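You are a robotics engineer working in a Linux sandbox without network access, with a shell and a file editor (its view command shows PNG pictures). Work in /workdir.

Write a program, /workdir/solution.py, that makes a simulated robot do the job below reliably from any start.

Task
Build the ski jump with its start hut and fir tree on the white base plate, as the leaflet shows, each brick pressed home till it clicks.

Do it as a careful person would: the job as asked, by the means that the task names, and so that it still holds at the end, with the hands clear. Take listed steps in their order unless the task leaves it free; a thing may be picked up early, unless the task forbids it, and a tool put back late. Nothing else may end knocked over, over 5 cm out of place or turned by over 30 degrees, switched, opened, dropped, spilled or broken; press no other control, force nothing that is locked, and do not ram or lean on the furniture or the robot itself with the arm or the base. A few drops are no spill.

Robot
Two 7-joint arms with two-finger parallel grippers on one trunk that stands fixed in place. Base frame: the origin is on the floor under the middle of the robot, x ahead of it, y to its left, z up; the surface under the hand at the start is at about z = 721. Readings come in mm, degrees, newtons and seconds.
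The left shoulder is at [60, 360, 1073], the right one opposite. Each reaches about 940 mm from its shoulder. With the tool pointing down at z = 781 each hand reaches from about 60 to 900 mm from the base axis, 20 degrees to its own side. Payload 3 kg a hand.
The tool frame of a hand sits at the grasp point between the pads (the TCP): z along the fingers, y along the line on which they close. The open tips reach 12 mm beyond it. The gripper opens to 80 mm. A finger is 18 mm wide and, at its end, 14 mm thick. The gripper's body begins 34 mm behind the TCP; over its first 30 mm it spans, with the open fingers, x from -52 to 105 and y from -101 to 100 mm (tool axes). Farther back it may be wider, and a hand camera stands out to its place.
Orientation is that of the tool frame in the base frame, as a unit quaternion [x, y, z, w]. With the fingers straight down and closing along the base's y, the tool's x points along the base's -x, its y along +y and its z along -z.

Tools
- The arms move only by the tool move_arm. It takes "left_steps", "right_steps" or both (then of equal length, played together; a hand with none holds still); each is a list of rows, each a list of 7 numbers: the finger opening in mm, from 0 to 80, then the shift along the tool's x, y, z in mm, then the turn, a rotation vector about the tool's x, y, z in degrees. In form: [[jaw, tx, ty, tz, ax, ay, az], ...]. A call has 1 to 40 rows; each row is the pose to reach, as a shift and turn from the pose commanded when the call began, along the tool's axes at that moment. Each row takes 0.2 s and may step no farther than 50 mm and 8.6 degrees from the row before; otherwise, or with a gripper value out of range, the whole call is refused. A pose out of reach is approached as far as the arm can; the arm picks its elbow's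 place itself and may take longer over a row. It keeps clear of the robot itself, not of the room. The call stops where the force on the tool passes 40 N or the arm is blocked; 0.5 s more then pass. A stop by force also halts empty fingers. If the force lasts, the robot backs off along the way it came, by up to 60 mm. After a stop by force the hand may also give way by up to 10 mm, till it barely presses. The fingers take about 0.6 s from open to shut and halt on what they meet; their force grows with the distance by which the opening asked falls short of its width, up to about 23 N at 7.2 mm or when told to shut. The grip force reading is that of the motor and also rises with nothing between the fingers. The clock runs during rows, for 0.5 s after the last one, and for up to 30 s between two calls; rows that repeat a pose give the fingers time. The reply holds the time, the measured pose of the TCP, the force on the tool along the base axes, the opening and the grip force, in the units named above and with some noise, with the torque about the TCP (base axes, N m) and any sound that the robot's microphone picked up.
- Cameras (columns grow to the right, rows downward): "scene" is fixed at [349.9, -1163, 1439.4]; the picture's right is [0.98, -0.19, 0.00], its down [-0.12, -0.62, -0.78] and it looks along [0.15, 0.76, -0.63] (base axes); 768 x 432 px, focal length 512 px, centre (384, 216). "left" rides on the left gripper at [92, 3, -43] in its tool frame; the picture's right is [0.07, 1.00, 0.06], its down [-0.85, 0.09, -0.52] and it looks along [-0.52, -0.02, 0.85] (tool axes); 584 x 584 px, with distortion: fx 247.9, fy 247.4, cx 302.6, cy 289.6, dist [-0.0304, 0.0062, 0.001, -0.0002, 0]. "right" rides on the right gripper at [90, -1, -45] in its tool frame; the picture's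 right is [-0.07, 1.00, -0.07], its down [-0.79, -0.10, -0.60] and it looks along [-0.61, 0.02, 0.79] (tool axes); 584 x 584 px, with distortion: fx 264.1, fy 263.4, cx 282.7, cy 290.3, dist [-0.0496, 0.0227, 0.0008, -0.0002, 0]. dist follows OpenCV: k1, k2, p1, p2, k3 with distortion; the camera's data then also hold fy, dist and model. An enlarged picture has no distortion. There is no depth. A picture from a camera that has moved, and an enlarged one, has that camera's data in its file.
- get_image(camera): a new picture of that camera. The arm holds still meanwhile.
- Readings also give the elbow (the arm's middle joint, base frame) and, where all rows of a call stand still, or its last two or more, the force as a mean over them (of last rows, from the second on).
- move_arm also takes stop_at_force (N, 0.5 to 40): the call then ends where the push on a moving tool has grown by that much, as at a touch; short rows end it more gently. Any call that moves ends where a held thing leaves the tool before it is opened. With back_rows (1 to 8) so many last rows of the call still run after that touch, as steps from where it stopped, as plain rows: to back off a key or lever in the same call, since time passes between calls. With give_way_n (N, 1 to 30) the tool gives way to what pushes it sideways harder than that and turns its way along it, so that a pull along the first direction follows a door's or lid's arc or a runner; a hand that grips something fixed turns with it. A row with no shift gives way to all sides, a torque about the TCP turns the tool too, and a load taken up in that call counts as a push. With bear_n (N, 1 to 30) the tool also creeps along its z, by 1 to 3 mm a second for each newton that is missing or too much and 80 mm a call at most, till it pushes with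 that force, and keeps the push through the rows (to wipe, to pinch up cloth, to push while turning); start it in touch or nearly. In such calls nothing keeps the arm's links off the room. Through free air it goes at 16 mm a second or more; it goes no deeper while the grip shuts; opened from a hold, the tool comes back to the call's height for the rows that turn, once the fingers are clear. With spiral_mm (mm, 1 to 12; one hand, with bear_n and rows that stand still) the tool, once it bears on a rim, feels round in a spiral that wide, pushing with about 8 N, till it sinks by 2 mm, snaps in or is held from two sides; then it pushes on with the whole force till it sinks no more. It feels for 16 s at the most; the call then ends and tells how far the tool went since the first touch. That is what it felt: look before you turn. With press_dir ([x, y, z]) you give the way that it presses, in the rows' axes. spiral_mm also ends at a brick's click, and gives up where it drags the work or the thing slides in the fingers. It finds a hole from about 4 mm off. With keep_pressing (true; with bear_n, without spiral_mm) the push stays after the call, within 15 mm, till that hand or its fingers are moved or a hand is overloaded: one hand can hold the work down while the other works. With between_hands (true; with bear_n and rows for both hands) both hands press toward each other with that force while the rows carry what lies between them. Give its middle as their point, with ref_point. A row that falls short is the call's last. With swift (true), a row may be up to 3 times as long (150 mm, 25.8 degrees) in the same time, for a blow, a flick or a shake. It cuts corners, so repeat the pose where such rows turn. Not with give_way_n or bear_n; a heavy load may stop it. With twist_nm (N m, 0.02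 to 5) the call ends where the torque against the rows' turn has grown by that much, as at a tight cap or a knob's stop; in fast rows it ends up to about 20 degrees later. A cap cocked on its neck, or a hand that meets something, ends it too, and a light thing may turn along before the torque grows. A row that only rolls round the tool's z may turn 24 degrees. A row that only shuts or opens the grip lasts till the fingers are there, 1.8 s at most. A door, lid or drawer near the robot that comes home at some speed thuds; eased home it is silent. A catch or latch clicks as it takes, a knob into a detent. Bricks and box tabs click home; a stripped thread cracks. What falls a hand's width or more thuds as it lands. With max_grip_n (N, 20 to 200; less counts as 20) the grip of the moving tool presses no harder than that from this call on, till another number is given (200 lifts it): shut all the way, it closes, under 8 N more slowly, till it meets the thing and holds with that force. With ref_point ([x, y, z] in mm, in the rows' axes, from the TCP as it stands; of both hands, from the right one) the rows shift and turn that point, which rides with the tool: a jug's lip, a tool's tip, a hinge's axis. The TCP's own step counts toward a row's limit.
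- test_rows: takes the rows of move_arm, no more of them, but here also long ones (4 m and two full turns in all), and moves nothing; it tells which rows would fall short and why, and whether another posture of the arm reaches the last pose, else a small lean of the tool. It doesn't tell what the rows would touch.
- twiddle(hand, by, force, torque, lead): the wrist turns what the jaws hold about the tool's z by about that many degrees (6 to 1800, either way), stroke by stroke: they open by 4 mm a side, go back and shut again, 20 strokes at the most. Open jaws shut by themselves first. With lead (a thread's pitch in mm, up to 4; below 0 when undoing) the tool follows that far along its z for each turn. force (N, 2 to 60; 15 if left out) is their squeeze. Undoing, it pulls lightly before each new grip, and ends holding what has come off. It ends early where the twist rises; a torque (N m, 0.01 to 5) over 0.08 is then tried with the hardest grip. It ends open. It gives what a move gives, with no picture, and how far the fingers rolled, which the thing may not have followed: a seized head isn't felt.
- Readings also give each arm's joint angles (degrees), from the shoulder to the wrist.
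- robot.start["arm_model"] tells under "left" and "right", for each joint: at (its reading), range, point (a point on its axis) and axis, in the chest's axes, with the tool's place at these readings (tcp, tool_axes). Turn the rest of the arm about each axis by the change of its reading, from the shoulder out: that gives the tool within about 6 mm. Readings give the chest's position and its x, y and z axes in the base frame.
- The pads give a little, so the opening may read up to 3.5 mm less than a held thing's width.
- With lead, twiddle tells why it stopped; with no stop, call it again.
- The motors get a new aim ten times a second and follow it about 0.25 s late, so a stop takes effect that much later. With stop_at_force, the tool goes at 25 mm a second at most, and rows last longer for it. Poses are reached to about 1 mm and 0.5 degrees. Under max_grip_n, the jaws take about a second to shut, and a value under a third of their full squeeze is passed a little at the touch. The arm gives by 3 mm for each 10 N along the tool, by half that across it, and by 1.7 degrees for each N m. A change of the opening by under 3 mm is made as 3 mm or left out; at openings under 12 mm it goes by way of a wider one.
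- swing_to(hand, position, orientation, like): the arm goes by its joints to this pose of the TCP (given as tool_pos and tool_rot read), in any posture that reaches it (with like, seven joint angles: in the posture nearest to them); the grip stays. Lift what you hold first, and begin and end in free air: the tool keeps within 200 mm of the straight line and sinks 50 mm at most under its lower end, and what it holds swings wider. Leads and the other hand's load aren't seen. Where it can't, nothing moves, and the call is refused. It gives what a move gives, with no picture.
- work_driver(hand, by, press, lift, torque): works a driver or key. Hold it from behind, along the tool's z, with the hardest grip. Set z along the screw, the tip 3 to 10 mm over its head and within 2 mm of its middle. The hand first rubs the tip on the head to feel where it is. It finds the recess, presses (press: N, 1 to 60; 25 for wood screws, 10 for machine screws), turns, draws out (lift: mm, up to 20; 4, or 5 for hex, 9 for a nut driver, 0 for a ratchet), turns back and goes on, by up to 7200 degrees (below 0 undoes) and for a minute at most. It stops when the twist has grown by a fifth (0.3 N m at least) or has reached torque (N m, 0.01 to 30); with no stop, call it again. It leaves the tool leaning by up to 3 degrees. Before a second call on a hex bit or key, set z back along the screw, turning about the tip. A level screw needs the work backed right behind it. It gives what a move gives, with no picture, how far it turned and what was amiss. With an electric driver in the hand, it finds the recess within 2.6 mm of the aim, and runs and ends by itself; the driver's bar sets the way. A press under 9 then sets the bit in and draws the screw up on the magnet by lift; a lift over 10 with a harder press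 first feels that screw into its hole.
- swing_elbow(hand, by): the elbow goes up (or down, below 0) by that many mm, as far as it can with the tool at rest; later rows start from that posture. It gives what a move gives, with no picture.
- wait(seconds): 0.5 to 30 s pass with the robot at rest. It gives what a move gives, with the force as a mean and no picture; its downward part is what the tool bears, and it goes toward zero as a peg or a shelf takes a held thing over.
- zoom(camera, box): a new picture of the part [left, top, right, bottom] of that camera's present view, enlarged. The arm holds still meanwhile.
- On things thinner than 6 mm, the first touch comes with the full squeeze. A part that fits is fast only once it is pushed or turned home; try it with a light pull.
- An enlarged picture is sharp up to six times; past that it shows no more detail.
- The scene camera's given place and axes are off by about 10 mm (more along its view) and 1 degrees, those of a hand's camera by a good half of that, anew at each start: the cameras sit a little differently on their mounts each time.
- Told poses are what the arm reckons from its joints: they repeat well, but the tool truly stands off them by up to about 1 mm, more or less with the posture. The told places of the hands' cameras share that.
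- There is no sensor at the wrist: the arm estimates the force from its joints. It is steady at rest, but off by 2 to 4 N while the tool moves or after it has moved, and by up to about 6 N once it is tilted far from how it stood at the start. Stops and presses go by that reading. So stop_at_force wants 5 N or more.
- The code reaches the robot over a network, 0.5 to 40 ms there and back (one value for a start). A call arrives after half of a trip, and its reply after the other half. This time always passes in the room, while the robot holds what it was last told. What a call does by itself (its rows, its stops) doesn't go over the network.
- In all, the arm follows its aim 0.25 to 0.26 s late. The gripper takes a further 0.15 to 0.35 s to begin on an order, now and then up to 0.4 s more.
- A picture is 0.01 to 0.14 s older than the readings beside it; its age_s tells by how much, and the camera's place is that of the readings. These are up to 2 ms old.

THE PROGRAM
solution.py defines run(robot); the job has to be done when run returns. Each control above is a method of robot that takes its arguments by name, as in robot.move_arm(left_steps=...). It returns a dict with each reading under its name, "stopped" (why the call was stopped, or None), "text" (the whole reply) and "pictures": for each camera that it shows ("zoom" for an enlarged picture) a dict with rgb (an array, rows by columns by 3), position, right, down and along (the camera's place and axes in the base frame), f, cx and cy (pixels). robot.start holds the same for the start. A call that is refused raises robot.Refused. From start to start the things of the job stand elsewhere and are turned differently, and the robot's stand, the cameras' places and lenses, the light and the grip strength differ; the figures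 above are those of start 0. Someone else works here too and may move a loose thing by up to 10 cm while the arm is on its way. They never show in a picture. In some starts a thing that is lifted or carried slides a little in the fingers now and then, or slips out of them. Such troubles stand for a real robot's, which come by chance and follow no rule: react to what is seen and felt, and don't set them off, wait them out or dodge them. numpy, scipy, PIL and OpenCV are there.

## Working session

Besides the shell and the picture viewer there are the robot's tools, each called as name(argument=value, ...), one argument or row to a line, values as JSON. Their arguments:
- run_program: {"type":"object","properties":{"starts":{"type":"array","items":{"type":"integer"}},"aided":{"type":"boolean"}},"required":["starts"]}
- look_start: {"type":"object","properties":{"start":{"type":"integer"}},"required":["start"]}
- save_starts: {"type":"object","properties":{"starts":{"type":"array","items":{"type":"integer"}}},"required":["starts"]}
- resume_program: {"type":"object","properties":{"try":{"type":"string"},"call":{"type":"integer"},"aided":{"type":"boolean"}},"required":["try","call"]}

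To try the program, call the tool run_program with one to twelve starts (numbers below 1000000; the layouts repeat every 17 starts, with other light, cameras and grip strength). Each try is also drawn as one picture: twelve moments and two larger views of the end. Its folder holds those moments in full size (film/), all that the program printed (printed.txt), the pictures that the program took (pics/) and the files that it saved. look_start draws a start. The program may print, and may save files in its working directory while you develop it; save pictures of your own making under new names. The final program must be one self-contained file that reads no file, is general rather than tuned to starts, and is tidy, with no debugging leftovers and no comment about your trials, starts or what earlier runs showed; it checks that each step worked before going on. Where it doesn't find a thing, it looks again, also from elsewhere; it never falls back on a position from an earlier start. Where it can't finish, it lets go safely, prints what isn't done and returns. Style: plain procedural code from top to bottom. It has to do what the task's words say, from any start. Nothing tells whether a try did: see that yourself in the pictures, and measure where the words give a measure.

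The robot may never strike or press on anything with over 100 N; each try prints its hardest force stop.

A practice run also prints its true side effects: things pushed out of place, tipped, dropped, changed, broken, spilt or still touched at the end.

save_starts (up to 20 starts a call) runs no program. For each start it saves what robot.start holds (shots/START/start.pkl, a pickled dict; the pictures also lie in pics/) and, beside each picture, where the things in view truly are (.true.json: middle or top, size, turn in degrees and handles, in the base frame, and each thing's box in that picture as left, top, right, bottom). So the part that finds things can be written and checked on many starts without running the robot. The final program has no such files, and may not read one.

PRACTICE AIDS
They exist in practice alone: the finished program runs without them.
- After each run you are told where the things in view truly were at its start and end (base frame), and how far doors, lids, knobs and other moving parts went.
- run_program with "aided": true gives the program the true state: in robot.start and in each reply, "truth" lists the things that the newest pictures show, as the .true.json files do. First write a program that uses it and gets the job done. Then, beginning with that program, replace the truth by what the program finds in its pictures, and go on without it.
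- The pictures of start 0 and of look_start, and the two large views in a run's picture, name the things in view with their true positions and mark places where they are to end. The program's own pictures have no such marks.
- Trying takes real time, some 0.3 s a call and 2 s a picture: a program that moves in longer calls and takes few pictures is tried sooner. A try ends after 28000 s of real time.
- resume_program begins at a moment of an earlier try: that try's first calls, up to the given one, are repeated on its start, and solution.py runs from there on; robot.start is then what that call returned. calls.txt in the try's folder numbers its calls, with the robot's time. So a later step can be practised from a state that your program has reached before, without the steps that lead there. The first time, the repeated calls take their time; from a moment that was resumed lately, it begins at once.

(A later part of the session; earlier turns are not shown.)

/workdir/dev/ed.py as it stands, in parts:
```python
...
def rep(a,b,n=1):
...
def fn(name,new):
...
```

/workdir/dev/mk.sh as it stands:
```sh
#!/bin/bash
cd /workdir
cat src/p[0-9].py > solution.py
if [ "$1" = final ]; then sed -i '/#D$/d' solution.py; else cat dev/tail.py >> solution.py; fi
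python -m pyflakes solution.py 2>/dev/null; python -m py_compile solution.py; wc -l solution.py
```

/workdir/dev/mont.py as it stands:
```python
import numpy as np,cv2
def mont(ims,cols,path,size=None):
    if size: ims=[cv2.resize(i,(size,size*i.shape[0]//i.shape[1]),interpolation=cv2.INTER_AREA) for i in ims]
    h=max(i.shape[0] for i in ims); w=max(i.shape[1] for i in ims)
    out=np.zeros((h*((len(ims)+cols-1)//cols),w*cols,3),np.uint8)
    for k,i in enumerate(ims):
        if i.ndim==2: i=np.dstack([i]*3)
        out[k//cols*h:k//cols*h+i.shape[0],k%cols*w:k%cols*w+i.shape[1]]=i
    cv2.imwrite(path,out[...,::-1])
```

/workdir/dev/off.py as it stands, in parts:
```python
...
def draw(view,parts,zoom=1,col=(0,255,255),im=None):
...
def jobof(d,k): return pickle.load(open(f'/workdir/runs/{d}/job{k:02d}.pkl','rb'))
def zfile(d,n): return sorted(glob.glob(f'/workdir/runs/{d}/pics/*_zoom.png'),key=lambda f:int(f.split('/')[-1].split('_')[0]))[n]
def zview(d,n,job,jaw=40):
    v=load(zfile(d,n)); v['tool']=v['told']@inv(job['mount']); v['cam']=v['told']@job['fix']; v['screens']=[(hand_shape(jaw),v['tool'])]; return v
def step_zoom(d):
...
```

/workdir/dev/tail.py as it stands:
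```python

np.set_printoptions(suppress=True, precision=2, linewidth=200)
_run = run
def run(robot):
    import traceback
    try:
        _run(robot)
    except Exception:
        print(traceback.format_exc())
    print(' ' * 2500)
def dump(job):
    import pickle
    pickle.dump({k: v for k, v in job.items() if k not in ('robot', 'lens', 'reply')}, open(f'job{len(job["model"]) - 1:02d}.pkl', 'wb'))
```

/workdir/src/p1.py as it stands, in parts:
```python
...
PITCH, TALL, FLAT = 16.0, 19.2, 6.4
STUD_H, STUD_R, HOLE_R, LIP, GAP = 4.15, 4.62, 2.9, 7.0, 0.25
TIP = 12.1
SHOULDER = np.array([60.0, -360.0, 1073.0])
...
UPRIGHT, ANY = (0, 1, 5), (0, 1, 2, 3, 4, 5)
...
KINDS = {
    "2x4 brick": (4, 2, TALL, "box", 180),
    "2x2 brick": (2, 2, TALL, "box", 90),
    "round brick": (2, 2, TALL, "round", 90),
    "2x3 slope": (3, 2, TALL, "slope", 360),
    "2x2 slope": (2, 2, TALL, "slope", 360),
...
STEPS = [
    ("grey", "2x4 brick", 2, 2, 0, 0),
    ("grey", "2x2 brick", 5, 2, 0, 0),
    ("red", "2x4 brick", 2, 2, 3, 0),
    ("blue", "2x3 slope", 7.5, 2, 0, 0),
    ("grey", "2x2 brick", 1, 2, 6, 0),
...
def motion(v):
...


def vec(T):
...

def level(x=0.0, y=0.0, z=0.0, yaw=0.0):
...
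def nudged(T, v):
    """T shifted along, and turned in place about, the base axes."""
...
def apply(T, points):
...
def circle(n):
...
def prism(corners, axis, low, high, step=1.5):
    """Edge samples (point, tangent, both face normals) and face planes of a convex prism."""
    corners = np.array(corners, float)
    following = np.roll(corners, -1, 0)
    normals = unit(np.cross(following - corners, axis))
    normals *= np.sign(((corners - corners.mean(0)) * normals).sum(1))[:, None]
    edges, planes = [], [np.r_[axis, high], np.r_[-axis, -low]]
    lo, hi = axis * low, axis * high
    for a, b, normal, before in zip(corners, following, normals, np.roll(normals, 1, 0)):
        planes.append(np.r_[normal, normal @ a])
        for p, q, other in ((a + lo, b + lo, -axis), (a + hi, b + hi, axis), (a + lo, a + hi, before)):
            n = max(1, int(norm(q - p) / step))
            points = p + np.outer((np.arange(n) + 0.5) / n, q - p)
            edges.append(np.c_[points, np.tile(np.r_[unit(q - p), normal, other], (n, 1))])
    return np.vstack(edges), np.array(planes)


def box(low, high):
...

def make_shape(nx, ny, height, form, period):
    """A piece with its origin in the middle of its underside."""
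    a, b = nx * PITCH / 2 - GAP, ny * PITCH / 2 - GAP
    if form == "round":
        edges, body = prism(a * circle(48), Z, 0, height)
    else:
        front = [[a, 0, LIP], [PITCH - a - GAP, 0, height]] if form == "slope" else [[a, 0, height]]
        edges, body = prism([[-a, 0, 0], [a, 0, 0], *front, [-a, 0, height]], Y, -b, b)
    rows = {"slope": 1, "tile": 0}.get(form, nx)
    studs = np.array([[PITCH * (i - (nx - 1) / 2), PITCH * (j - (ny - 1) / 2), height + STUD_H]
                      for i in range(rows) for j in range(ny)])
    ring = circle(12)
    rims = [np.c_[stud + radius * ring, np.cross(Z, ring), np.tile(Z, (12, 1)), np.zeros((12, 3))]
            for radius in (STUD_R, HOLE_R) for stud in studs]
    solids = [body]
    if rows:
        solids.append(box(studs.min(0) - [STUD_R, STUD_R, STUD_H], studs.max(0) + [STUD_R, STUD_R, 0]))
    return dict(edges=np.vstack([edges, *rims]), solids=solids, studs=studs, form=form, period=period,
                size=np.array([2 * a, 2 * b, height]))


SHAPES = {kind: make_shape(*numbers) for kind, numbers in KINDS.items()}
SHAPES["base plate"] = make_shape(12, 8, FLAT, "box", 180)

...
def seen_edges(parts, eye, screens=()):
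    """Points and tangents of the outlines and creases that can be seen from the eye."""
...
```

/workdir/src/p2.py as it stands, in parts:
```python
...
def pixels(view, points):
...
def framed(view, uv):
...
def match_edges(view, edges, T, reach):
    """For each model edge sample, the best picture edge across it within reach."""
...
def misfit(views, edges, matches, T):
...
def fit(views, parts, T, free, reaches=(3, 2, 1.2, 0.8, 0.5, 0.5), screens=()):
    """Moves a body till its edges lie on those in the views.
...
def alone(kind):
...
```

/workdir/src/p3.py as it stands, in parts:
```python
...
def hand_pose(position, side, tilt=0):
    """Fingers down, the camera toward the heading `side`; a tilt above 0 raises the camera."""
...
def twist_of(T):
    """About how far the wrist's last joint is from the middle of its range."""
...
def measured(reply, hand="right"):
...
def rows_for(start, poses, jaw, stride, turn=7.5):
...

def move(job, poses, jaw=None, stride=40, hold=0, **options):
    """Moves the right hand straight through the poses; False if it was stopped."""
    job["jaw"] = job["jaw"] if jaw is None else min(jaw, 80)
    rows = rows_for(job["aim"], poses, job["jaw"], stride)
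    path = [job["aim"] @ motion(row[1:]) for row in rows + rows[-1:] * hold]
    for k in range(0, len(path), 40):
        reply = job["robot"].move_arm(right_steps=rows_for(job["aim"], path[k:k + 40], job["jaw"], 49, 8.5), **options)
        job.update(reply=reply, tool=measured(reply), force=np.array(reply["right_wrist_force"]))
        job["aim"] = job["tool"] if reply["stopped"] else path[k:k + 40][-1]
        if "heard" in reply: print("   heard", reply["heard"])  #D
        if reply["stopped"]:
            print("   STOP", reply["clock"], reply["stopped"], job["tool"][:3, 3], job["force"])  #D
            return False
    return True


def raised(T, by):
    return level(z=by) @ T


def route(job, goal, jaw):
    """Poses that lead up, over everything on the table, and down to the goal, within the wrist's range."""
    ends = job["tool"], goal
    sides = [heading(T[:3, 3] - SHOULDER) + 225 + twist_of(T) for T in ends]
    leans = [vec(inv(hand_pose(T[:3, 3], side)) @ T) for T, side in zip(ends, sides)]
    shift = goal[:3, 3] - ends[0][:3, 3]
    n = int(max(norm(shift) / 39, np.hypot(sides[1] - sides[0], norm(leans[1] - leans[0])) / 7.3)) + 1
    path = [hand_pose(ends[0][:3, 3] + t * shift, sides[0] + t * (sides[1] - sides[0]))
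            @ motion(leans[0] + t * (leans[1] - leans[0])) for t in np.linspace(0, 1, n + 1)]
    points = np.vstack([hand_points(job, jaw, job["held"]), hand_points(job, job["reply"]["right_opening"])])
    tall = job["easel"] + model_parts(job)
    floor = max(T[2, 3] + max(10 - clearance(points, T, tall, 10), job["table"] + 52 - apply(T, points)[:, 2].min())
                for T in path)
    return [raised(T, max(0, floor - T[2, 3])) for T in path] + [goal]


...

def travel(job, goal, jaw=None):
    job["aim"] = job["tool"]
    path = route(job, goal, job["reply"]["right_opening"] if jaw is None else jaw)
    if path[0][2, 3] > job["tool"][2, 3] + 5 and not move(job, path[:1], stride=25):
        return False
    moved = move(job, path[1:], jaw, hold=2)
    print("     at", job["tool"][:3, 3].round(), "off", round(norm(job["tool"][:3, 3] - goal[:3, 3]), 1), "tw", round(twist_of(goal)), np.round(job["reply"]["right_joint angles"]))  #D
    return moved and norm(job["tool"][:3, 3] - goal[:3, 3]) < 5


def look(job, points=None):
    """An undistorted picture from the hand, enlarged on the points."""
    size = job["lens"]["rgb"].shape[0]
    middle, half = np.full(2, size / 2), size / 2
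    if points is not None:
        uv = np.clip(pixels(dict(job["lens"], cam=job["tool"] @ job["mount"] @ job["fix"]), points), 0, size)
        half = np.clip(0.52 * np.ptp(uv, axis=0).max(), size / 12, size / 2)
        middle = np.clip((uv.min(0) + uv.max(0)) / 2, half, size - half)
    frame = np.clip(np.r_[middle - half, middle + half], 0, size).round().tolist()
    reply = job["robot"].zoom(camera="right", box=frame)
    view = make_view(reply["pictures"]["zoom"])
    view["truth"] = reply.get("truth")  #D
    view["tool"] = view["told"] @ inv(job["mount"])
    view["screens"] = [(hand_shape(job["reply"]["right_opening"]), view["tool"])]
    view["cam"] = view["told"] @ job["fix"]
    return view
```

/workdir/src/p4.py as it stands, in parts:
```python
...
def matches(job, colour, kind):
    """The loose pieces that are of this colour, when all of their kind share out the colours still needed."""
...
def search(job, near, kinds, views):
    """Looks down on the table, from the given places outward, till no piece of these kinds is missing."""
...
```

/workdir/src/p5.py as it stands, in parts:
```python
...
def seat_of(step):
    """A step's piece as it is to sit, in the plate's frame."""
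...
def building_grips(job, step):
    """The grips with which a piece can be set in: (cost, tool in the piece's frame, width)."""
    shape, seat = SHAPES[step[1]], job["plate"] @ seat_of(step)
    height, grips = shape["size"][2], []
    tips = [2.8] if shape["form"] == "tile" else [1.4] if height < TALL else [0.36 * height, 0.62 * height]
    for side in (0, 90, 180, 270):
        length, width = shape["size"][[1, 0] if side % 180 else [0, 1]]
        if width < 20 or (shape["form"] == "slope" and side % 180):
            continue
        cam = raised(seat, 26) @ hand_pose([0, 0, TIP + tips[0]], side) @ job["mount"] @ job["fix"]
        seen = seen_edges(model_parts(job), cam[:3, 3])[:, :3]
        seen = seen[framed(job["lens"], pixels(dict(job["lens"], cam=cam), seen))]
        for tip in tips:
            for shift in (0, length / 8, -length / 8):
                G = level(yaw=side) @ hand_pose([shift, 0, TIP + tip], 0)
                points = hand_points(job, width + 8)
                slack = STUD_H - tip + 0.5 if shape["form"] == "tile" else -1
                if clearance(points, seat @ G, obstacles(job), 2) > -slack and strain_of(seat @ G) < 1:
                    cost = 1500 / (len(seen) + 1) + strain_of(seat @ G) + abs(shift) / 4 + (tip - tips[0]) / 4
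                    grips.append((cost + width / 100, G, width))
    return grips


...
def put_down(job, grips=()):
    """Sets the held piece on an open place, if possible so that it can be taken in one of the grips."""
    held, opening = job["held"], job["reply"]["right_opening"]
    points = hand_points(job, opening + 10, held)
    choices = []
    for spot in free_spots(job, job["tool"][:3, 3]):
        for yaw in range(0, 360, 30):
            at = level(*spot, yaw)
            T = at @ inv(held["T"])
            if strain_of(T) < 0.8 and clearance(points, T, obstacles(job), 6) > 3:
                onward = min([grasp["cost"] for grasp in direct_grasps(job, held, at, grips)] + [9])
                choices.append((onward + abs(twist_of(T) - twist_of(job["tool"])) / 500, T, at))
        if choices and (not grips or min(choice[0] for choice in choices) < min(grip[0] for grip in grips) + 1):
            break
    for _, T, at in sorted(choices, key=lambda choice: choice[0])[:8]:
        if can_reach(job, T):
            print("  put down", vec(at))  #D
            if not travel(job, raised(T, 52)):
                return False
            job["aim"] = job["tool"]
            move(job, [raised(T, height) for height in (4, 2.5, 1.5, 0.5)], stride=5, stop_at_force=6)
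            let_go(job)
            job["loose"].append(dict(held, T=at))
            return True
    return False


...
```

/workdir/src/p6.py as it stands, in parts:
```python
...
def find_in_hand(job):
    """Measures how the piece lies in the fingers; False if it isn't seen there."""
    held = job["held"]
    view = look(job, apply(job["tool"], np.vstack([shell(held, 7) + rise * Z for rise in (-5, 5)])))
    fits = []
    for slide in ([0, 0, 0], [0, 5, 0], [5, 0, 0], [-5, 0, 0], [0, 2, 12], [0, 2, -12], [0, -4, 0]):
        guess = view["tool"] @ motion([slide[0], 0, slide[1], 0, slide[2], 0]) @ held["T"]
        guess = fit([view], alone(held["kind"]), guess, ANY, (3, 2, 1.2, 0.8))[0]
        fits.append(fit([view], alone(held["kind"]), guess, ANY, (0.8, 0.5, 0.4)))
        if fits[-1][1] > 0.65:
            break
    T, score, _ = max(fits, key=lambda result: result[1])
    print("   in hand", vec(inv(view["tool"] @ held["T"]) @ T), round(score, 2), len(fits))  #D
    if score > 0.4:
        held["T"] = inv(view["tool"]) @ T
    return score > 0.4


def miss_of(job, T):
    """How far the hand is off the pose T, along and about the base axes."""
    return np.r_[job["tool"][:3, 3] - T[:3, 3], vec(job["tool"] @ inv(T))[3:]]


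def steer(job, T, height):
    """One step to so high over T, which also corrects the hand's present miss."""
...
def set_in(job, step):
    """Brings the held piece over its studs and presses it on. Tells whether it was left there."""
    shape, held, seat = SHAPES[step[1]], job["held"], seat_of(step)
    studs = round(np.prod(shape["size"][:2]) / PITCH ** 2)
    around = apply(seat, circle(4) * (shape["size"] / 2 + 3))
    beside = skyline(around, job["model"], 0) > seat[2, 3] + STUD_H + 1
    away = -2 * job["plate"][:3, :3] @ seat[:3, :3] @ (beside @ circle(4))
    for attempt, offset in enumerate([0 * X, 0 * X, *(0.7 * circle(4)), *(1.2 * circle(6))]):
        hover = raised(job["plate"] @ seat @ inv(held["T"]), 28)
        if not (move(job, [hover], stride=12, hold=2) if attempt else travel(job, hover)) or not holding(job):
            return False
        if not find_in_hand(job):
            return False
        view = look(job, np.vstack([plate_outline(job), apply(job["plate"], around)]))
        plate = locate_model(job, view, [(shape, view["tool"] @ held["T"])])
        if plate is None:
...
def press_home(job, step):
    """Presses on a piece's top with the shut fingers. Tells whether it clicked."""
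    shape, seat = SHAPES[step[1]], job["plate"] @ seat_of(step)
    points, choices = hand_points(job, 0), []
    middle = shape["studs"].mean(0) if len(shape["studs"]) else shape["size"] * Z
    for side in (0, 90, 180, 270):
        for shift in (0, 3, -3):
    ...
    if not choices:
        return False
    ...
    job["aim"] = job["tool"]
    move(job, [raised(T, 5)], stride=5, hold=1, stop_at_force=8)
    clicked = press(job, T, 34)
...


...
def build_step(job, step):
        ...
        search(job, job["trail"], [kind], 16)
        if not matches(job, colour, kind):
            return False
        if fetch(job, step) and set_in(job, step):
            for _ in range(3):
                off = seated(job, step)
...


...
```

View /workdir/pics/m.png

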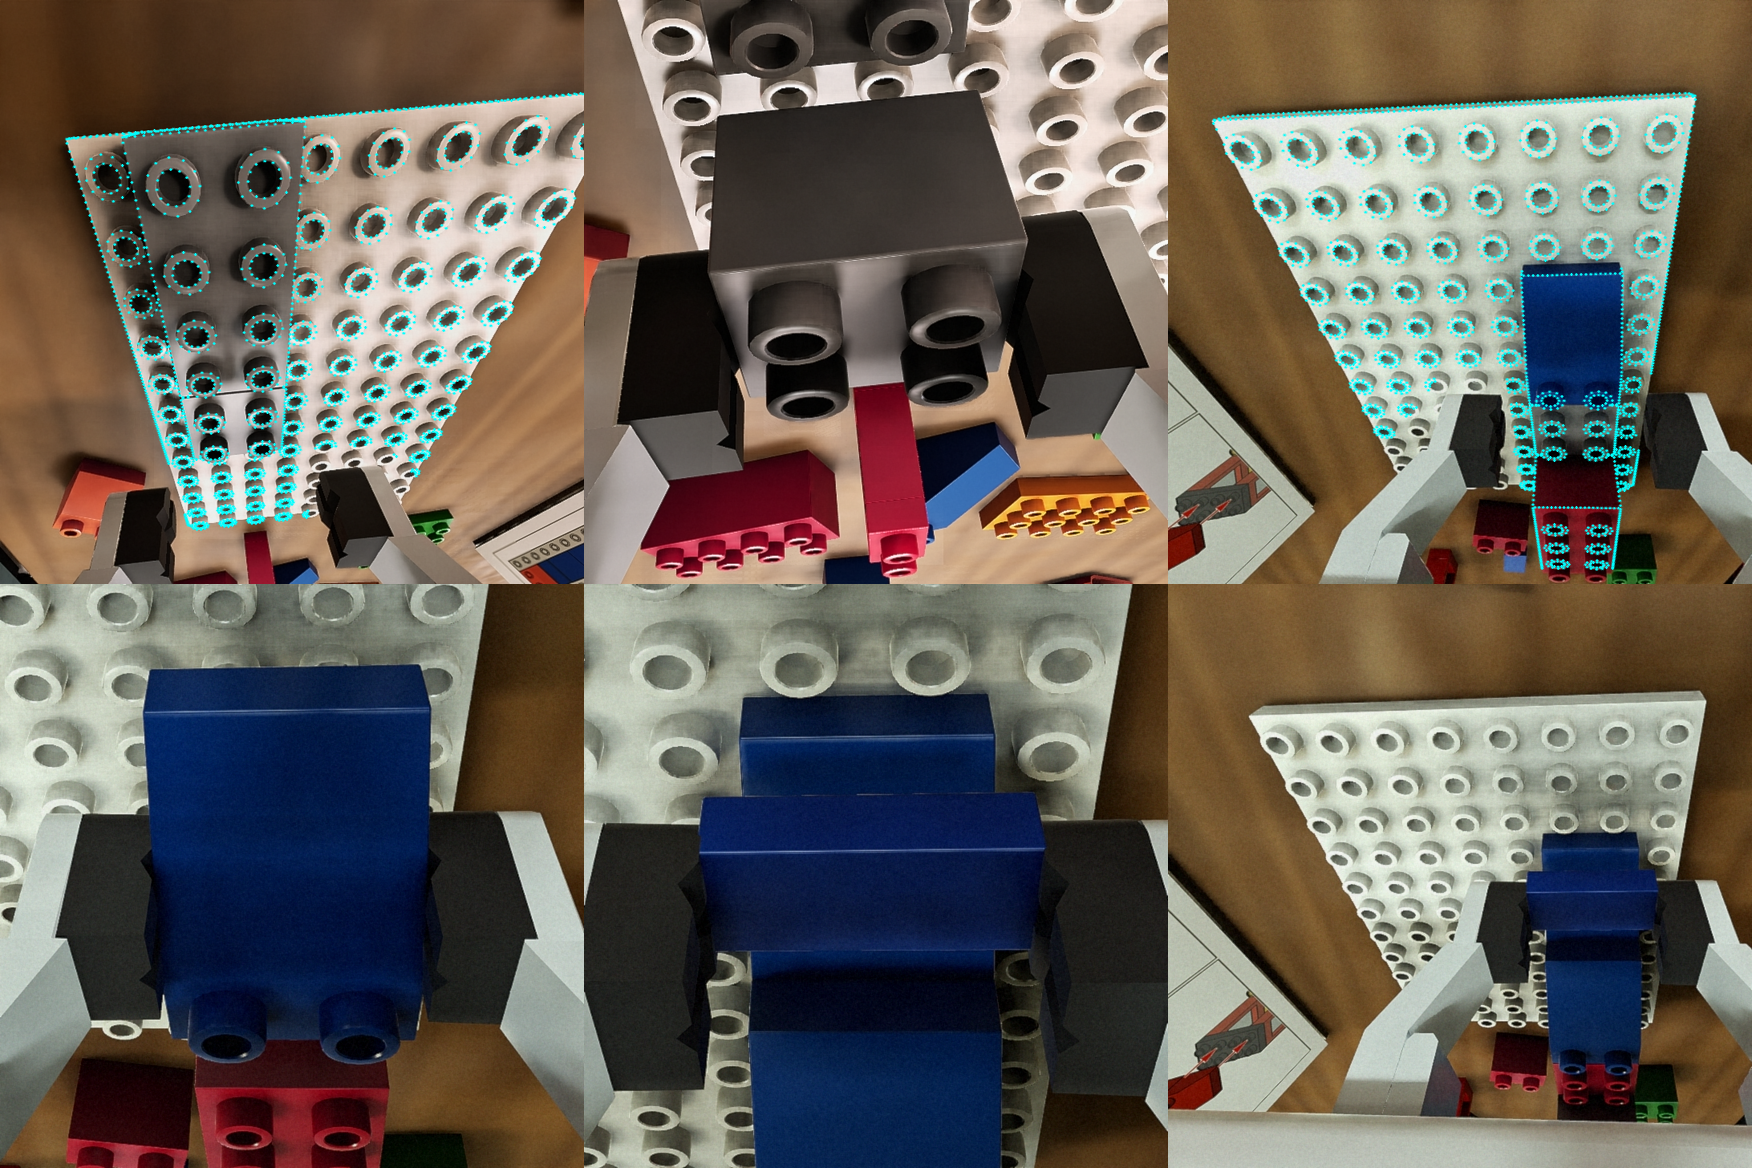

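```bash
cd /workdir && python - <<'EOF'
exec(open('/workdir/dev/ed.py').read())
rep('STUD_H, STUD_R, HOLE_R, LIP, GAP = 4.15, 4.62, 2.9, 7.0, 0.25','STUD_H, STUD_R, HOLE_R, LIP, GAP, BEVEL = 4.15, 4.62, 2.9, 7.0, 0.25, 0.0')
rep('''    rows = {"slope": 1, "tile": 0}.get(form, nx)''','''    edges[:, :3] -= BEVEL * (edges[:, 6:9] + edges[:, 9:]) * (1 - (edges[:, 6:9] * edges[:, 9:]).sum(1))[:, None]
    rows = {"slope": 1, "tile": 0}.get(form, nx)''')
fn('hand_shape','''
def hand_shape(jaw, margin=2):
    """What the hand hides from its own camera."""
    outline = [[0, jaw / 2 + y + margin * np.sign(y - 1), z + margin]
               for y, z in ((0, TIP), (14, TIP), (28, -25), (28, -36), (0, -36))]
    fingers = [prism(np.array(outline) * [1, way, 1], X, -9 - margin, 9 + margin, 50)[1] for way in (1, -1)]
    return dict(solids=[*fingers, box([-26, -104, -100], [26, 104, -31])])
''')
EOF
sed -i 's/def zview(d,n,job,jaw=40):/def zview(d,n,job,jaw=40,mg=2):/; s/hand_shape(jaw),v/hand_shape(jaw,mg),v/' dev/off.py
cat > dev/t7.py <<'EOF'
exec(open('/workdir/dev/off.py').read())
import io,contextlib
def quiet(f,*a):
    with contextlib.redirect_stdout(io.StringIO()): return f(*a)
items=[]
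for d in sys.argv[1:]:
    sz=step_zoom(d)
    for k in range(1,len(sz)):
        job=jobof(d,k); v=zview(d,sz[k],job); T=quiet(locate_model,job,v)
        if T is None: continue
        names=[('base plate',np.eye(4))]+[(s[1],seat_of(s)) for s in STEPS[:k]]
        items.append(['seat',v,names,T,d,k])
        kind=STEPS[k-1][1]; H=inv(v['tool'])@raised(T@seat_of(STEPS[k-1]),30); w=abs(H[1,:3]@SHAPES[kind]['size'])
        v=zview(d,sz[k]-2,job,w+1.5,0); T,sc,n=fit([v],alone(kind),v['tool']@H,ANY)
        if sc>.6: items.append(['hand',v,[(kind,np.eye(4))],T,d,k])
names='STUD_H STUD_R HOLE_R LIP GAP BEVEL'.split()
K=dict(KINDS,**{'base plate':(12,8,FLAT,'box',180)})
def allpts(parts,S): return np.vstack([np.c_[apply(T,S[k]['edges'][:,:3]),S[k]['edges'][:,3:6]@T[:3,:3].T] for k,T in parts])
base={n:globals()[n] for n in names}
for sub in ('hand','seat'):
  globals().update(base)
  for it in range(3):
    S={k:make_shape(*a) for k,a in K.items()}; SHAPES.update(S); D=[]
    for n in names:
        globals()[n]+=1e-6; D.append({k:make_shape(*a) for k,a in K.items()}); globals()[n]-=1e-6
    A=np.eye(len(names))*1;b=np.zeros(len(names)); each=[]
    for item in items:
        tag,v,parts,T=item[:4]
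        if tag!=sub: continue
        P=[(S[k],a) for k,a in parts]
        T,sc,_=fit([v],P,T,ANY,(.7,.5,.4)); item[3]=T
        e=seen_edges(P,apply(inv(T),v['cam'][:3,3]),[(s,inv(T)@a) for s,a in v['screens']]); e=e[framed(v,pixels(v,apply(T,e[:,:3])))]
        idx=cKDTree(allpts(parts,S)).query(e)[1]
        m=match_edges(v,e,T,.4); r0=misfit([v],[e],[m],T); w=m[2]/(1+(r0/.2)**2)**2
        J=[(misfit([v],[e],[m],T@motion(d*.01))-r0)/.01 for d in np.eye(6)]+[(misfit([v],[allpts(parts,S2)[idx]],[m],T)-r0)/1e-6 for S2 in D]
        J=np.array(J).T; H=J.T@(w[:,None]*J); g=J.T@(w*r0)
        Kk=H[6:,:6]@inv(H[:6,:6]); A+=H[6:,6:]-Kk@H[:6,6:]; b+=g[6:]-Kk@g[:6]
    for n,d in zip(names,-np.linalg.solve(A,b)): globals()[n]+=d
  print(sub,{n:round(float(globals()[n]),3) for n in names},np.sqrt(np.diag(inv(A)))*.2)
  S={k:make_shape(*a) for k,a in K.items()}; SHAPES.update(S); out=[]
  for tag,v,parts,T,d,k in items:
    if tag=='seat':
        P=[(S[k],a) for k,a in parts]
        T=fit([v],P[:-1],T,ANY,(.8,.5,.4),[(P[-1][0],T@P[-1][1])])[0]
        B=fit([v],alone(parts[-1][0]),T@P[-1][1],ANY,(1,.6,.5,.4),[(s,T@a) for s,a in P[:-1]])[0]
        out.append((B-T@P[-1][1])[:3,3]@v['tool'][:3,:3])
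  print(np.array(out).T)
EOF
python dev/t7.py 016_start0 016_start1
```

```text
Traceback (most recent call last):
  File "/workdir/dev/t7.py", line 35, in <module>
    J=[(misfit([v],[e],[m],T@motion(d*.01))-r0)/.01 for d in np.eye(6)]+[(misfit([v],[allpts(parts,S2)[idx]],[m],T)-r0)/1e-6 for S2 in D]
                                                                                      ~~~~~~~~~~~~~~~~^^^^^
IndexError: index 488 is out of bounds for axis 0 with size 488
```

```bash
cd /workdir && sed -i 's|n = max(1, int(norm(q - p) / step))|n = max(1, round(norm(q - p) / step))|' src/p1.py && python dev/t7.py 016_start0 016_start1
```

```text
hand {'STUD_H': 4.127, 'STUD_R': 4.587, 'HOLE_R': 2.931, 'LIP': 6.874, 'GAP': 0.148, 'BEVEL': 0.124} [0.02 0.02 0.01 0.1  0.02 0.02]
[[-0.39 -0.52 -0.4  -0.21 -0.52 -0.57 -0.5   0.37  0.02]
 [ 0.09  0.11  0.11  0.01  0.03 -0.03  0.01  0.07  0.24]
 [ 0.14  0.36  0.19  0.1   0.46  0.31  0.37 -0.29  0.8 ]]
seat {'STUD_H': 4.051, 'STUD_R': 4.632, 'HOLE_R': 2.791, 'LIP': 6.912, 'GAP': 0.084, 'BEVEL': 0.18} [0.02 0.   0.   0.08 0.02 0.02]
[[-0.33 -0.46 -0.32 -0.37 -0.5  -0.94 -0.46 -0.65 -0.41]
 [ 0.04  0.12  0.1  -0.03  0.01  0.    0.08  0.17  0.23]
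 [ 0.1   0.25  0.1   0.15  0.32  0.53  0.39  0.29  0.52]]
```

```bash
cd /workdir && sed -i 's/= 4.15, 4.62, 2.9, 7.0, 0.25, 0.0/= 4.1, 4.6, 2.92, 6.9, 0.15, 0.13/' src/p1.py && cat > dev/t6.py <<'EOF'
exec(open('/workdir/dev/off.py').read())
ims=[]
for d,k,boxes in (('016_start0',1,[(200,250)]),('016_start1',2,[(190,290)])):
    job=jobof(d,k); n=step_zoom(d)[k]; v=zview(d,n,job)
    P=alone('base plate')+[(SHAPES[s[1]],seat_of(s)) for s in STEPS[:k]]
    T=fit([v],P[:1],job['plate'],ANY,(1,.8,.5,.4),[(s,job['plate']@a) for s,a in P[1:]])[0]
    im=draw(v,[(s,T@a) for s,a in P],4,(255,0,0))
    for x,y in boxes: ims.append(im[4*y:4*y+800,4*x:4*x+900])
mont(ims,2,'pics/m.png')
EOF
python dev/t6.py
```

```text
(no output)
```

View /workdir/pics/m.png

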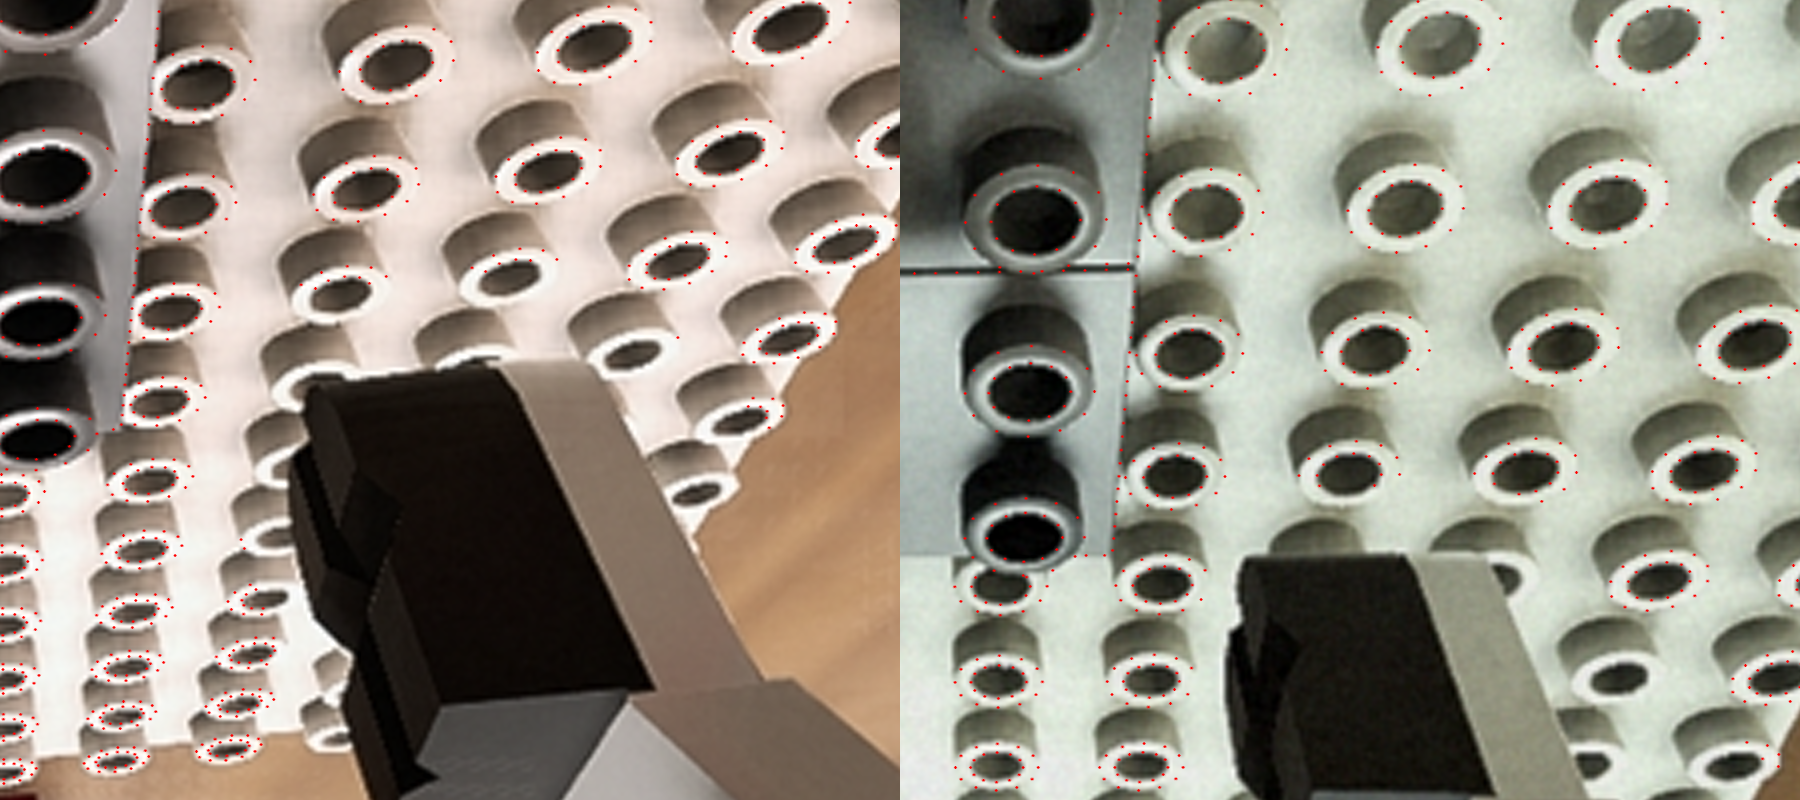

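```bash
cd /workdir && python - <<'EOF'
s=open('dev/t7.py').read()
s=s[:s.index("names='STUD_H")]+'''
def sub(shape,keep):
    n=len(shape['studs'])*12; e=shape['edges']; m=len(e)-2*n
    return dict(shape,edges=np.vstack([x for c,x in zip('boh',(e[:m],e[m:m+n],e[m+n:])) if c in keep]))
for pk in ('boh','bh','h'):
  for bk in ('boh','bh','b'):
    out=[]
    for tag,v,parts,T,d,k in items:
      if tag=='seat':
        P=[(SHAPES[k],a) for k,a in parts]
        T=fit([v],[(sub(P[0][0],pk),P[0][1])],T,ANY,(.8,.5,.4),[(s,T@a) for s,a in P[1:]])[0]
        B=fit([v],[(sub(P[-1][0],bk),np.eye(4))],T@P[-1][1],ANY,(1,.6,.5,.4),[(s,T@a) for s,a in P[:-1]])[0]
        out.append((B-T@P[-1][1])[:3,3]@v['tool'][:3,:3])
    out=np.array(out); print(pk,bk,out[:,0],np.median(out,0))
for bk in ('bh','b','oh'):
    out=[]
    for tag,v,parts,T,d,k in items:
      if tag=='hand':
        T=fit([v],alone(parts[0][0]),T,ANY,(.8,.5,.4))[0]
        B=fit([v],[(sub(SHAPES[parts[0][0]],bk),np.eye(4))],T,ANY,(.8,.5,.4))[0]
        out.append((B-T)[:3,3]@v['tool'][:3,:3])
    print('hand',bk,np.array(out)[:,0])
'''
open('dev/t8.py','w').write(s)
EOF
python dev/t8.py 016_start0 016_start1
```

```text
boh boh [-0.36 -0.51 -0.38 -0.23 -0.49 -0.55 -0.45  0.4   0.1 ] [-0.38  0.04  0.3 ]
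boh bh [-0.36 -0.49 -0.36 -0.23 -0.47 -0.51 -0.48  0.63  0.1 ] [-0.36  0.02  0.26]
boh b [-0.37 -0.4  -0.34 -0.1  -0.4  -0.61 -0.49  0.28 -0.45] [-0.4   0.05  0.25]
bh boh [-0.39 -0.51 -0.4  -0.37 -0.49 -0.57 -0.44  0.42  0.09] [-0.4   0.03  0.36]
bh bh [-0.39 -0.49 -0.38 -0.37 -0.47 -0.53 -0.48  0.65  0.1 ] [-0.39  0.    0.32]
bh b [-0.4  -0.4  -0.36 -0.24 -0.4  -0.64 -0.49  0.29 -0.46] [-0.4   0.04  0.32]
h boh [-0.16 -0.59 -0.22 -0.15 -0.52 -0.33 -0.37  0.68  0.25] [-0.22  0.05  0.11]
h bh [-0.15 -0.57 -0.21 -0.16 -0.49 -0.29 -0.4   0.92  0.26] [-0.21  0.03  0.12]
h b [-0.17 -0.5  -0.19 -0.03 -0.42 -0.4  -0.41  0.56 -0.26] [-0.26  0.07  0.22]
hand bh [ 0.01  0.02  0.01  0.03  0.09  0.03 -0.    0.04  0.02]
hand b [-0.02 -0.03 -0.01  0.04 -0.22 -0.02  0.01 -0.09  0.02]
hand oh [-0.08 -0.11 -0.05 -0.08 -0.06  0.01 -0.15 -0.15 -0.09]
```

```bash
cd /workdir && python - <<'EOF'
import re,numpy as np
np.set_printoptions(precision=1,suppress=True,linewidth=200)
A=[]
for d in ('016_start0','016_start1'):
    L=[l for l in open(f'runs/{d}/printed.txt')]
    for i,l in enumerate(L):
        if 'slack' in l:
            A.append([[float(x) for x in re.search(r'\[(.*?)\]',m).group(1).split()] for m in L[i+1:i+5]])
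A=np.array(A)
for a in A[:16]: print(a[:,0],a[:,1],a[:,2])
print((100*A[:,:,:2].std(0)).T, (100*A[:,:,:2].mean(0)).T)
EOF
dev/lg 016_start1 | awk '/STEP/{n++} n>=1 && n<7' | grep -e press -e STEP -e heard | awk '{if($1=="press") printf "%s/%s ",$5,$NF; else if ($1=="heard") printf "*"; else printf "\n%s %s: ",$3,$4}' | tr -d "]'"
```

```text
[ 0.1 -0.1 -0.   0.4] [-0.3 -0.2  0.8  0.8] [6.9 5.8 5.1 3.6]
[-0.3 -0.2 -0.3 -0. ] [-0.2  0.8  0.3 -0.6] [6.6 5.7 4.5 3. ]
[ 0.3  0.1 -0.  -0.1] [0.4 0.3 0.1 0.1] [6.6 5.5 4.3 3.3]
[0.4 0.5 0.2 0.4] [ 0.7  0.6 -0.9 -0.9] [6.6 5.4 4.7 4.3]
[ 0.  -0.1  0.1  0.1] [ 0.6 -0.6  0.3  0.1] [6.4 5.4 5.6 3.5]
[ 0.3  0.4 -0.7 -0.4] [-0.2  1.  -1.  -0.2] [6.7 5.5 4.7 4. ]
[ 0.5  0.3 -0.6 -0.2] [ 0.5 -0.6  0.1  0.2] [6.9 6.  5.5 3.7]
[ 0.1  0.1 -0.1  0.2] [ 0.4 -0.5 -0.1 -0. ] [6.1 5.5 4.4 3.3]
[ 0.7 -0.2 -0.4 -0.2] [ 1.  -0.3 -0.3  0.1] [6.4 5.5 4.4 3.4]
[-0.2  0.1  0.1  0.2] [-0.4  0.3 -0.1  0.1] [6.6 5.4 3.9 3.2]
[-0.3 -0.1 -0.1  0.1] [-0.2 -0.3  0.1  0. ] [5.8 5.1 5.1 3.5]
[ 0.8 -0.1 -0.1  0.1] [ 0.1 -0.  -0.2 -0. ] [6.5 6.  5.  3.6]
[ 0.9 -0.1 -0.3 -0.2] [ 0.1  0.1  0.2 -0. ] [6.7 5.8 4.7 3.4]
[0.3 0.1 0.1 0. ] [-0.7  0.3  0.2  0.1] [ 7.2  5.7  5.2 -0.1]
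[ 0.1 -0.3 -0.1  0.1] [-0.3 -1.   0.3  0.6] [6.4 5.4 5.2 3.5]
[-0.2  0.1 -0.3  0. ] [-0.3  0.1 -0.3 -0.5] [6.9 5.8 4.9 3.9]
[[38.2 33.8 31.3 30.1]
 [42.2 38.1 38.8 62.7]] [[ 24.1   7.2 -13.2   4. ]
 [  2.7  -4.   -5.5  -0.7]]

2x4 brick,: 3.53/0.6 3.43/4.3 3.33/8.8 3.13/12.9 3.03/17.7 2.73/21.8 *0.13/ 
2x2 brick,: 4.02/3.7 4.02/8.4 3.92/12.7 3.92/17.2 *-0.38/13.1 
2x4 brick,: 3.71/ 3.21/4.2 2.91/8.9 2.71/13.4 2.41/18.1 0.41/16.8 *-0.29/20.8 
2x3 slope,: 3.31/3.6 3.11/7.2 3.01/9.1 2.81/ 2.71/18.3 *-0.09/15.5 
2x2 brick,: 3.4/2.7 2.9/7.2 2.3/9.6 *0.2/8.5 
2x3 slope,: 3.21/3.6 3.01/7.8 3.01/9.8 2.71/13.9 2.71/17.8 *-0.19/17.6 
```

```bash
cd /workdir && python - <<'EOF'
exec(open('/workdir/dev/ed.py').read())
rep('''for radius in (STUD_R, HOLE_R) for stud in studs]''','''for radius in radii for stud in studs]''')
rep('def make_shape(nx, ny, height, form, period):','def make_shape(nx, ny, height, form, period, radii=(STUD_R, HOLE_R), step=1.5):')
rep('''[-a, 0, height]], Y, -b, b)''','''[-a, 0, height]], Y, -b, b, step)''')
rep('make_shape(12, 8, FLAT, "box", 180)','make_shape(12, 8, FLAT, "box", 180, [HOLE_R], 3)')
fn('move','''
def move(job, poses, jaw=None, stride=40, hold=0, **options):
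    """Moves the right hand straight through the poses, and keeps track of its aim; False if it was stopped."""
    job["jaw"] = job["jaw"] if jaw is None else min(jaw, 80)
    rows = rows_for(job["aim"], poses, job["jaw"], stride)
    path = [job["aim"] @ motion(row[1:]) for row in rows + rows[-1:] * hold]
    for leg in (path[k:k + 40] for k in range(0, len(path), 40)):
        reply = job["robot"].move_arm(right_steps=rows_for(job["aim"], leg, job["jaw"], 49, 8.5), **options)
        job.update(reply=reply, tool=measured(reply), force=np.array(reply["right_wrist_force"]))
        if "heard" in reply: print("   heard", reply["heard"])  #D
        if reply["stopped"]:
            print("   STOP", reply["clock"], reply["stopped"], job["tool"][:3, 3], job["force"])  #D
            line = [job["aim"] @ motion(row[1:]) for row in rows_for(job["aim"], leg, 0, 0.3, 0.1)]
            nearest = min(line, key=lambda T: norm(miss_of(job, T)))
            job["aim"] = nearest if "row's line" in reply["text"] else job["tool"]
            return False
        job["aim"] = leg[-1]
    return True
''')
fn('miss_of','')
rep('''def hand_shape(''','''def miss_of(job, T):
    """How far the hand is off the pose T, along and about the base axes."""
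    return np.r_[job["tool"][:3, 3] - T[:3, 3], vec(job["tool"] @ inv(T))[3:]]


def hand_shape(''')
fn('travel','''
def travel(job, goal, jaw=None):
    """Takes the hand to the goal through free air; False if it didn't get there."""
    path = route(job, goal, job["reply"]["right_opening"] if jaw is None else jaw)
    if path[0][2, 3] > job["tool"][2, 3] + 5 and not move(job, path[:1], stride=25):
        return False
    moved = move(job, path[1:], jaw, hold=2)
    print("     at", job["tool"][:3, 3].round(), "off", miss_of(job, goal).round(1), "tw", round(twist_of(goal)), np.round(job["reply"]["right_joint angles"]))  #D
    if norm(miss_of(job, goal)) > 3:
        job["aim"] = job["tool"]
    return moved and norm(miss_of(job, goal)) < 8


def right_elbow(job):
    """Brings the elbow back up, high over the table, if it has wandered to the side."""
    if abs(job["reply"]["right_joint angles"][2]) > 55:
        high = hand_pose(SHOULDER + [600, 0, 20], 225)
        travel(job, high)
        try:
            reply = job["robot"].swing_to(hand="right", position=high[:3, 3].tolist(), like=[0, 15, 0, 100, 0, 65, -45],
                                          orientation=Rotation.from_matrix(high[:3, :3]).as_quat().tolist())
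        except job["robot"].Refused:
            print("   swing refused")  #D
            return
        job.update(reply=reply, tool=measured(reply), aim=measured(reply))
        print("   swung", reply["right_joint angles"], miss_of(job, high), reply["text"][-200:])  #D
''')
rep('''def look(job, points=None):''','''def look(job, points=None, margin=2):''')
rep('''hand_shape(job["reply"]["right_opening"]), view''','''hand_shape(job["reply"]["right_opening"] + 2, margin), view''')
rep('''for rise in (-5, 5)])))''','''for rise in (-5, 5)])), margin=-0.5)''')
rep('''    job["aim"] = job["tool"]
    above = ''','''    above = ''')
rep('''            job["aim"] = job["tool"]
            move(job, [raised(T, height)''','''            move(job, [raised(T, height)''')
rep('''    job["aim"] = job["tool"]
    move(job, [raised(T, 5)]''','''    move(job, [raised(T, 5)]''')
rep('''    ends = job["tool"], goal''','''    ends = job["aim"], goal''')
rep('[0.36 * height, 0.62 * height]','[(0.36 if shape["form"] == "slope" else 0.44) * height, 0.62 * height]')
fn('steer','''
def engage(job, T):
    """Dabs the held piece onto its studs till it sinks onto them instead of resting on their tops."""
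    aim = T
    for _ in range(3):
        aim = nudged(aim, -0.5 * miss_of(job, T) * [1, 1, 0, 1, 1, 1])
        move(job, [raised(aim, height) for height in (5.5, 5.5, 4.5, 3.5, 2.2, 0.8)])
        print("    dab", miss_of(job, T), job["force"], "aim", aim[:2, 3] - T[:2, 3])  #D
        if miss_of(job, T)[2] < 3.6:
            return True
    return False
''')
fn('press','''
def press(job, T, rest, most):
    """Pushes down toward T, free of side load, till a click or that much more force than at rest."""
    most = min(most, 35 - rest[2])
    while "click" not in job["reply"].get("heard", "") and not job["reply"]["stopped"]:
        load = job["force"] - rest
        if load[2] > most - 1 or job["aim"][2, 3] < T[2, 3] - 13:
            break
        move(job, [level(*load[:2] / 8, -min(1.8, (most + 1 - load[2]) / 3)) @ job["aim"]])
        print("    press", round(job["aim"][2, 3] - T[2, 3], 1), miss_of(job, T), job["force"] - rest)  #D
    return "click" in job["reply"].get("heard", "")
''')
rep('''        job["aim"] = job["tool"]
        move(job, [level(*away[:2], 26) @ T, level(*away[:2], 8) @ T, raised(T, 6.5)], stride=8, hold=1)
        for height in (5.5, 4.8):
            print("    steer", miss_of(job, T), job["force"])  #D
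            steer(job, T, height)
        print("    steer", miss_of(job, T), job["force"])  #D
        clicked = press(job, T, 8 + 4.5 * studs, -20 if slack > 0.3 else 0.3 - slack)
        if clicked or miss_of(job, T)[2] < 3.2:
            let_go(job)
            job["clicked"] = clicked
            return True
        move(job, [job["tool"], raised(job["tool"], 3)])''','''        move(job, [level(*away[:2], 26) @ T, level(*away[:2], 7) @ T, raised(T, 5.8)], stride=8, hold=2)
        print("    steer", miss_of(job, T), job["force"])  #D
        rest = job["force"]
        if engage(job, T):
            job["clicked"] = press(job, T, rest, min(4 + 5 * studs, job["reply"]["right_grasp_force"] + 1))
            let_go(job, max(0, 1 - slack - miss_of(job, T)[2]))
            return True
        move(job, [job["tool"], raised(job["tool"], 3)])''')
rep('''[0 * X, 0 * X, *(0.7 * circle(4)), *(1.2 * circle(6))]''','''[0 * X, 0 * X, *(0.7 * circle(4))]''')
fn('let_go','''
def let_go(job, lift=0):
    """Takes the load off the hand, opens it a little and lifts it off."""
    move(job, [raised(job["tool"], lift)])
    print("   unload", job["force"])  #D
    move(job, [job["aim"]], job["reply"]["right_opening"] + 9, hold=1)
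    job["held"] = None
    move(job, [raised(job["aim"], 30)], stride=15)
''')
rep('''        if not matches(job, colour, kind):
            return False
''','''        if not matches(job, colour, kind):
            return False
        right_elbow(job)
''')
EOF
dev/mk.sh; dev/lg 016_start2 | grep ' at ' | head -22 | sed 's/off.*tw//'
```

```text
1146 solution.py
 at [420 -380 1073]  -27 [-14 -34 10 151 6 63 -24]
 at [467 -486 1073]  3 [-9 -28 -12 150 14 46 -61]
 at [615 -409 885]  -105 [-18 18 12 126 -6 37 64]
 at [603 -352 885]  -21 [-26 17 26 128 -13 37 -15]
 at [568 -415 878]  -20 [-46 13 39 146 10 6 -38]
 at [690 -364 865]  -19 [-10 43 16 85 -20 78 -13]
 at [652 -438 886]  -12 [-29 24 22 117 -13 41 -24]
 at [616 -381 885]  63 [-38 22 36 125 -21 39 -94]
 at [469 -484 1072]  3 [-53 -30 29 148 40 55 -80]
 at [565 -393 1040]  -45 [-76 -15 70 129 17 58 -12]
 at [687 -541 1041]  -20 [-64 32 59 95 -30 69 -7]
 at [630 -670 1040]  5 [-78 32 60 96 -30 69 -32]
 at [451 -590 1040]  -45 [-94 -28 59 138 28 61 -22]
 at [758 -606 1040]  -20 [-164 -56 114 65 50 86 -45]
 at [728 -664 1040]  5 [-164 -70 92 66 71 96 -59]
 at [372 -430 1040]  -45 [-85 -83 57 154 58 97 -51]
 at [350 -217 1040]  -20 [-45 -81 57 154 56 95 -74]
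 at [454 -64 1041]  5 [-57 -67 74 127 62 88 -94]
 at [232 -90 1042]  -45 [-16 -83 57 154 57 98 -51]
 at [547 -192 1042]  -20 [-76 -57 78 123 56 81 -64]
 at [423 87 1042]  5 [-56 -54 86 111 55 82 -86]
 at [791 -594 788]  -81 [-155 -88 107 72 80 63 10]
```

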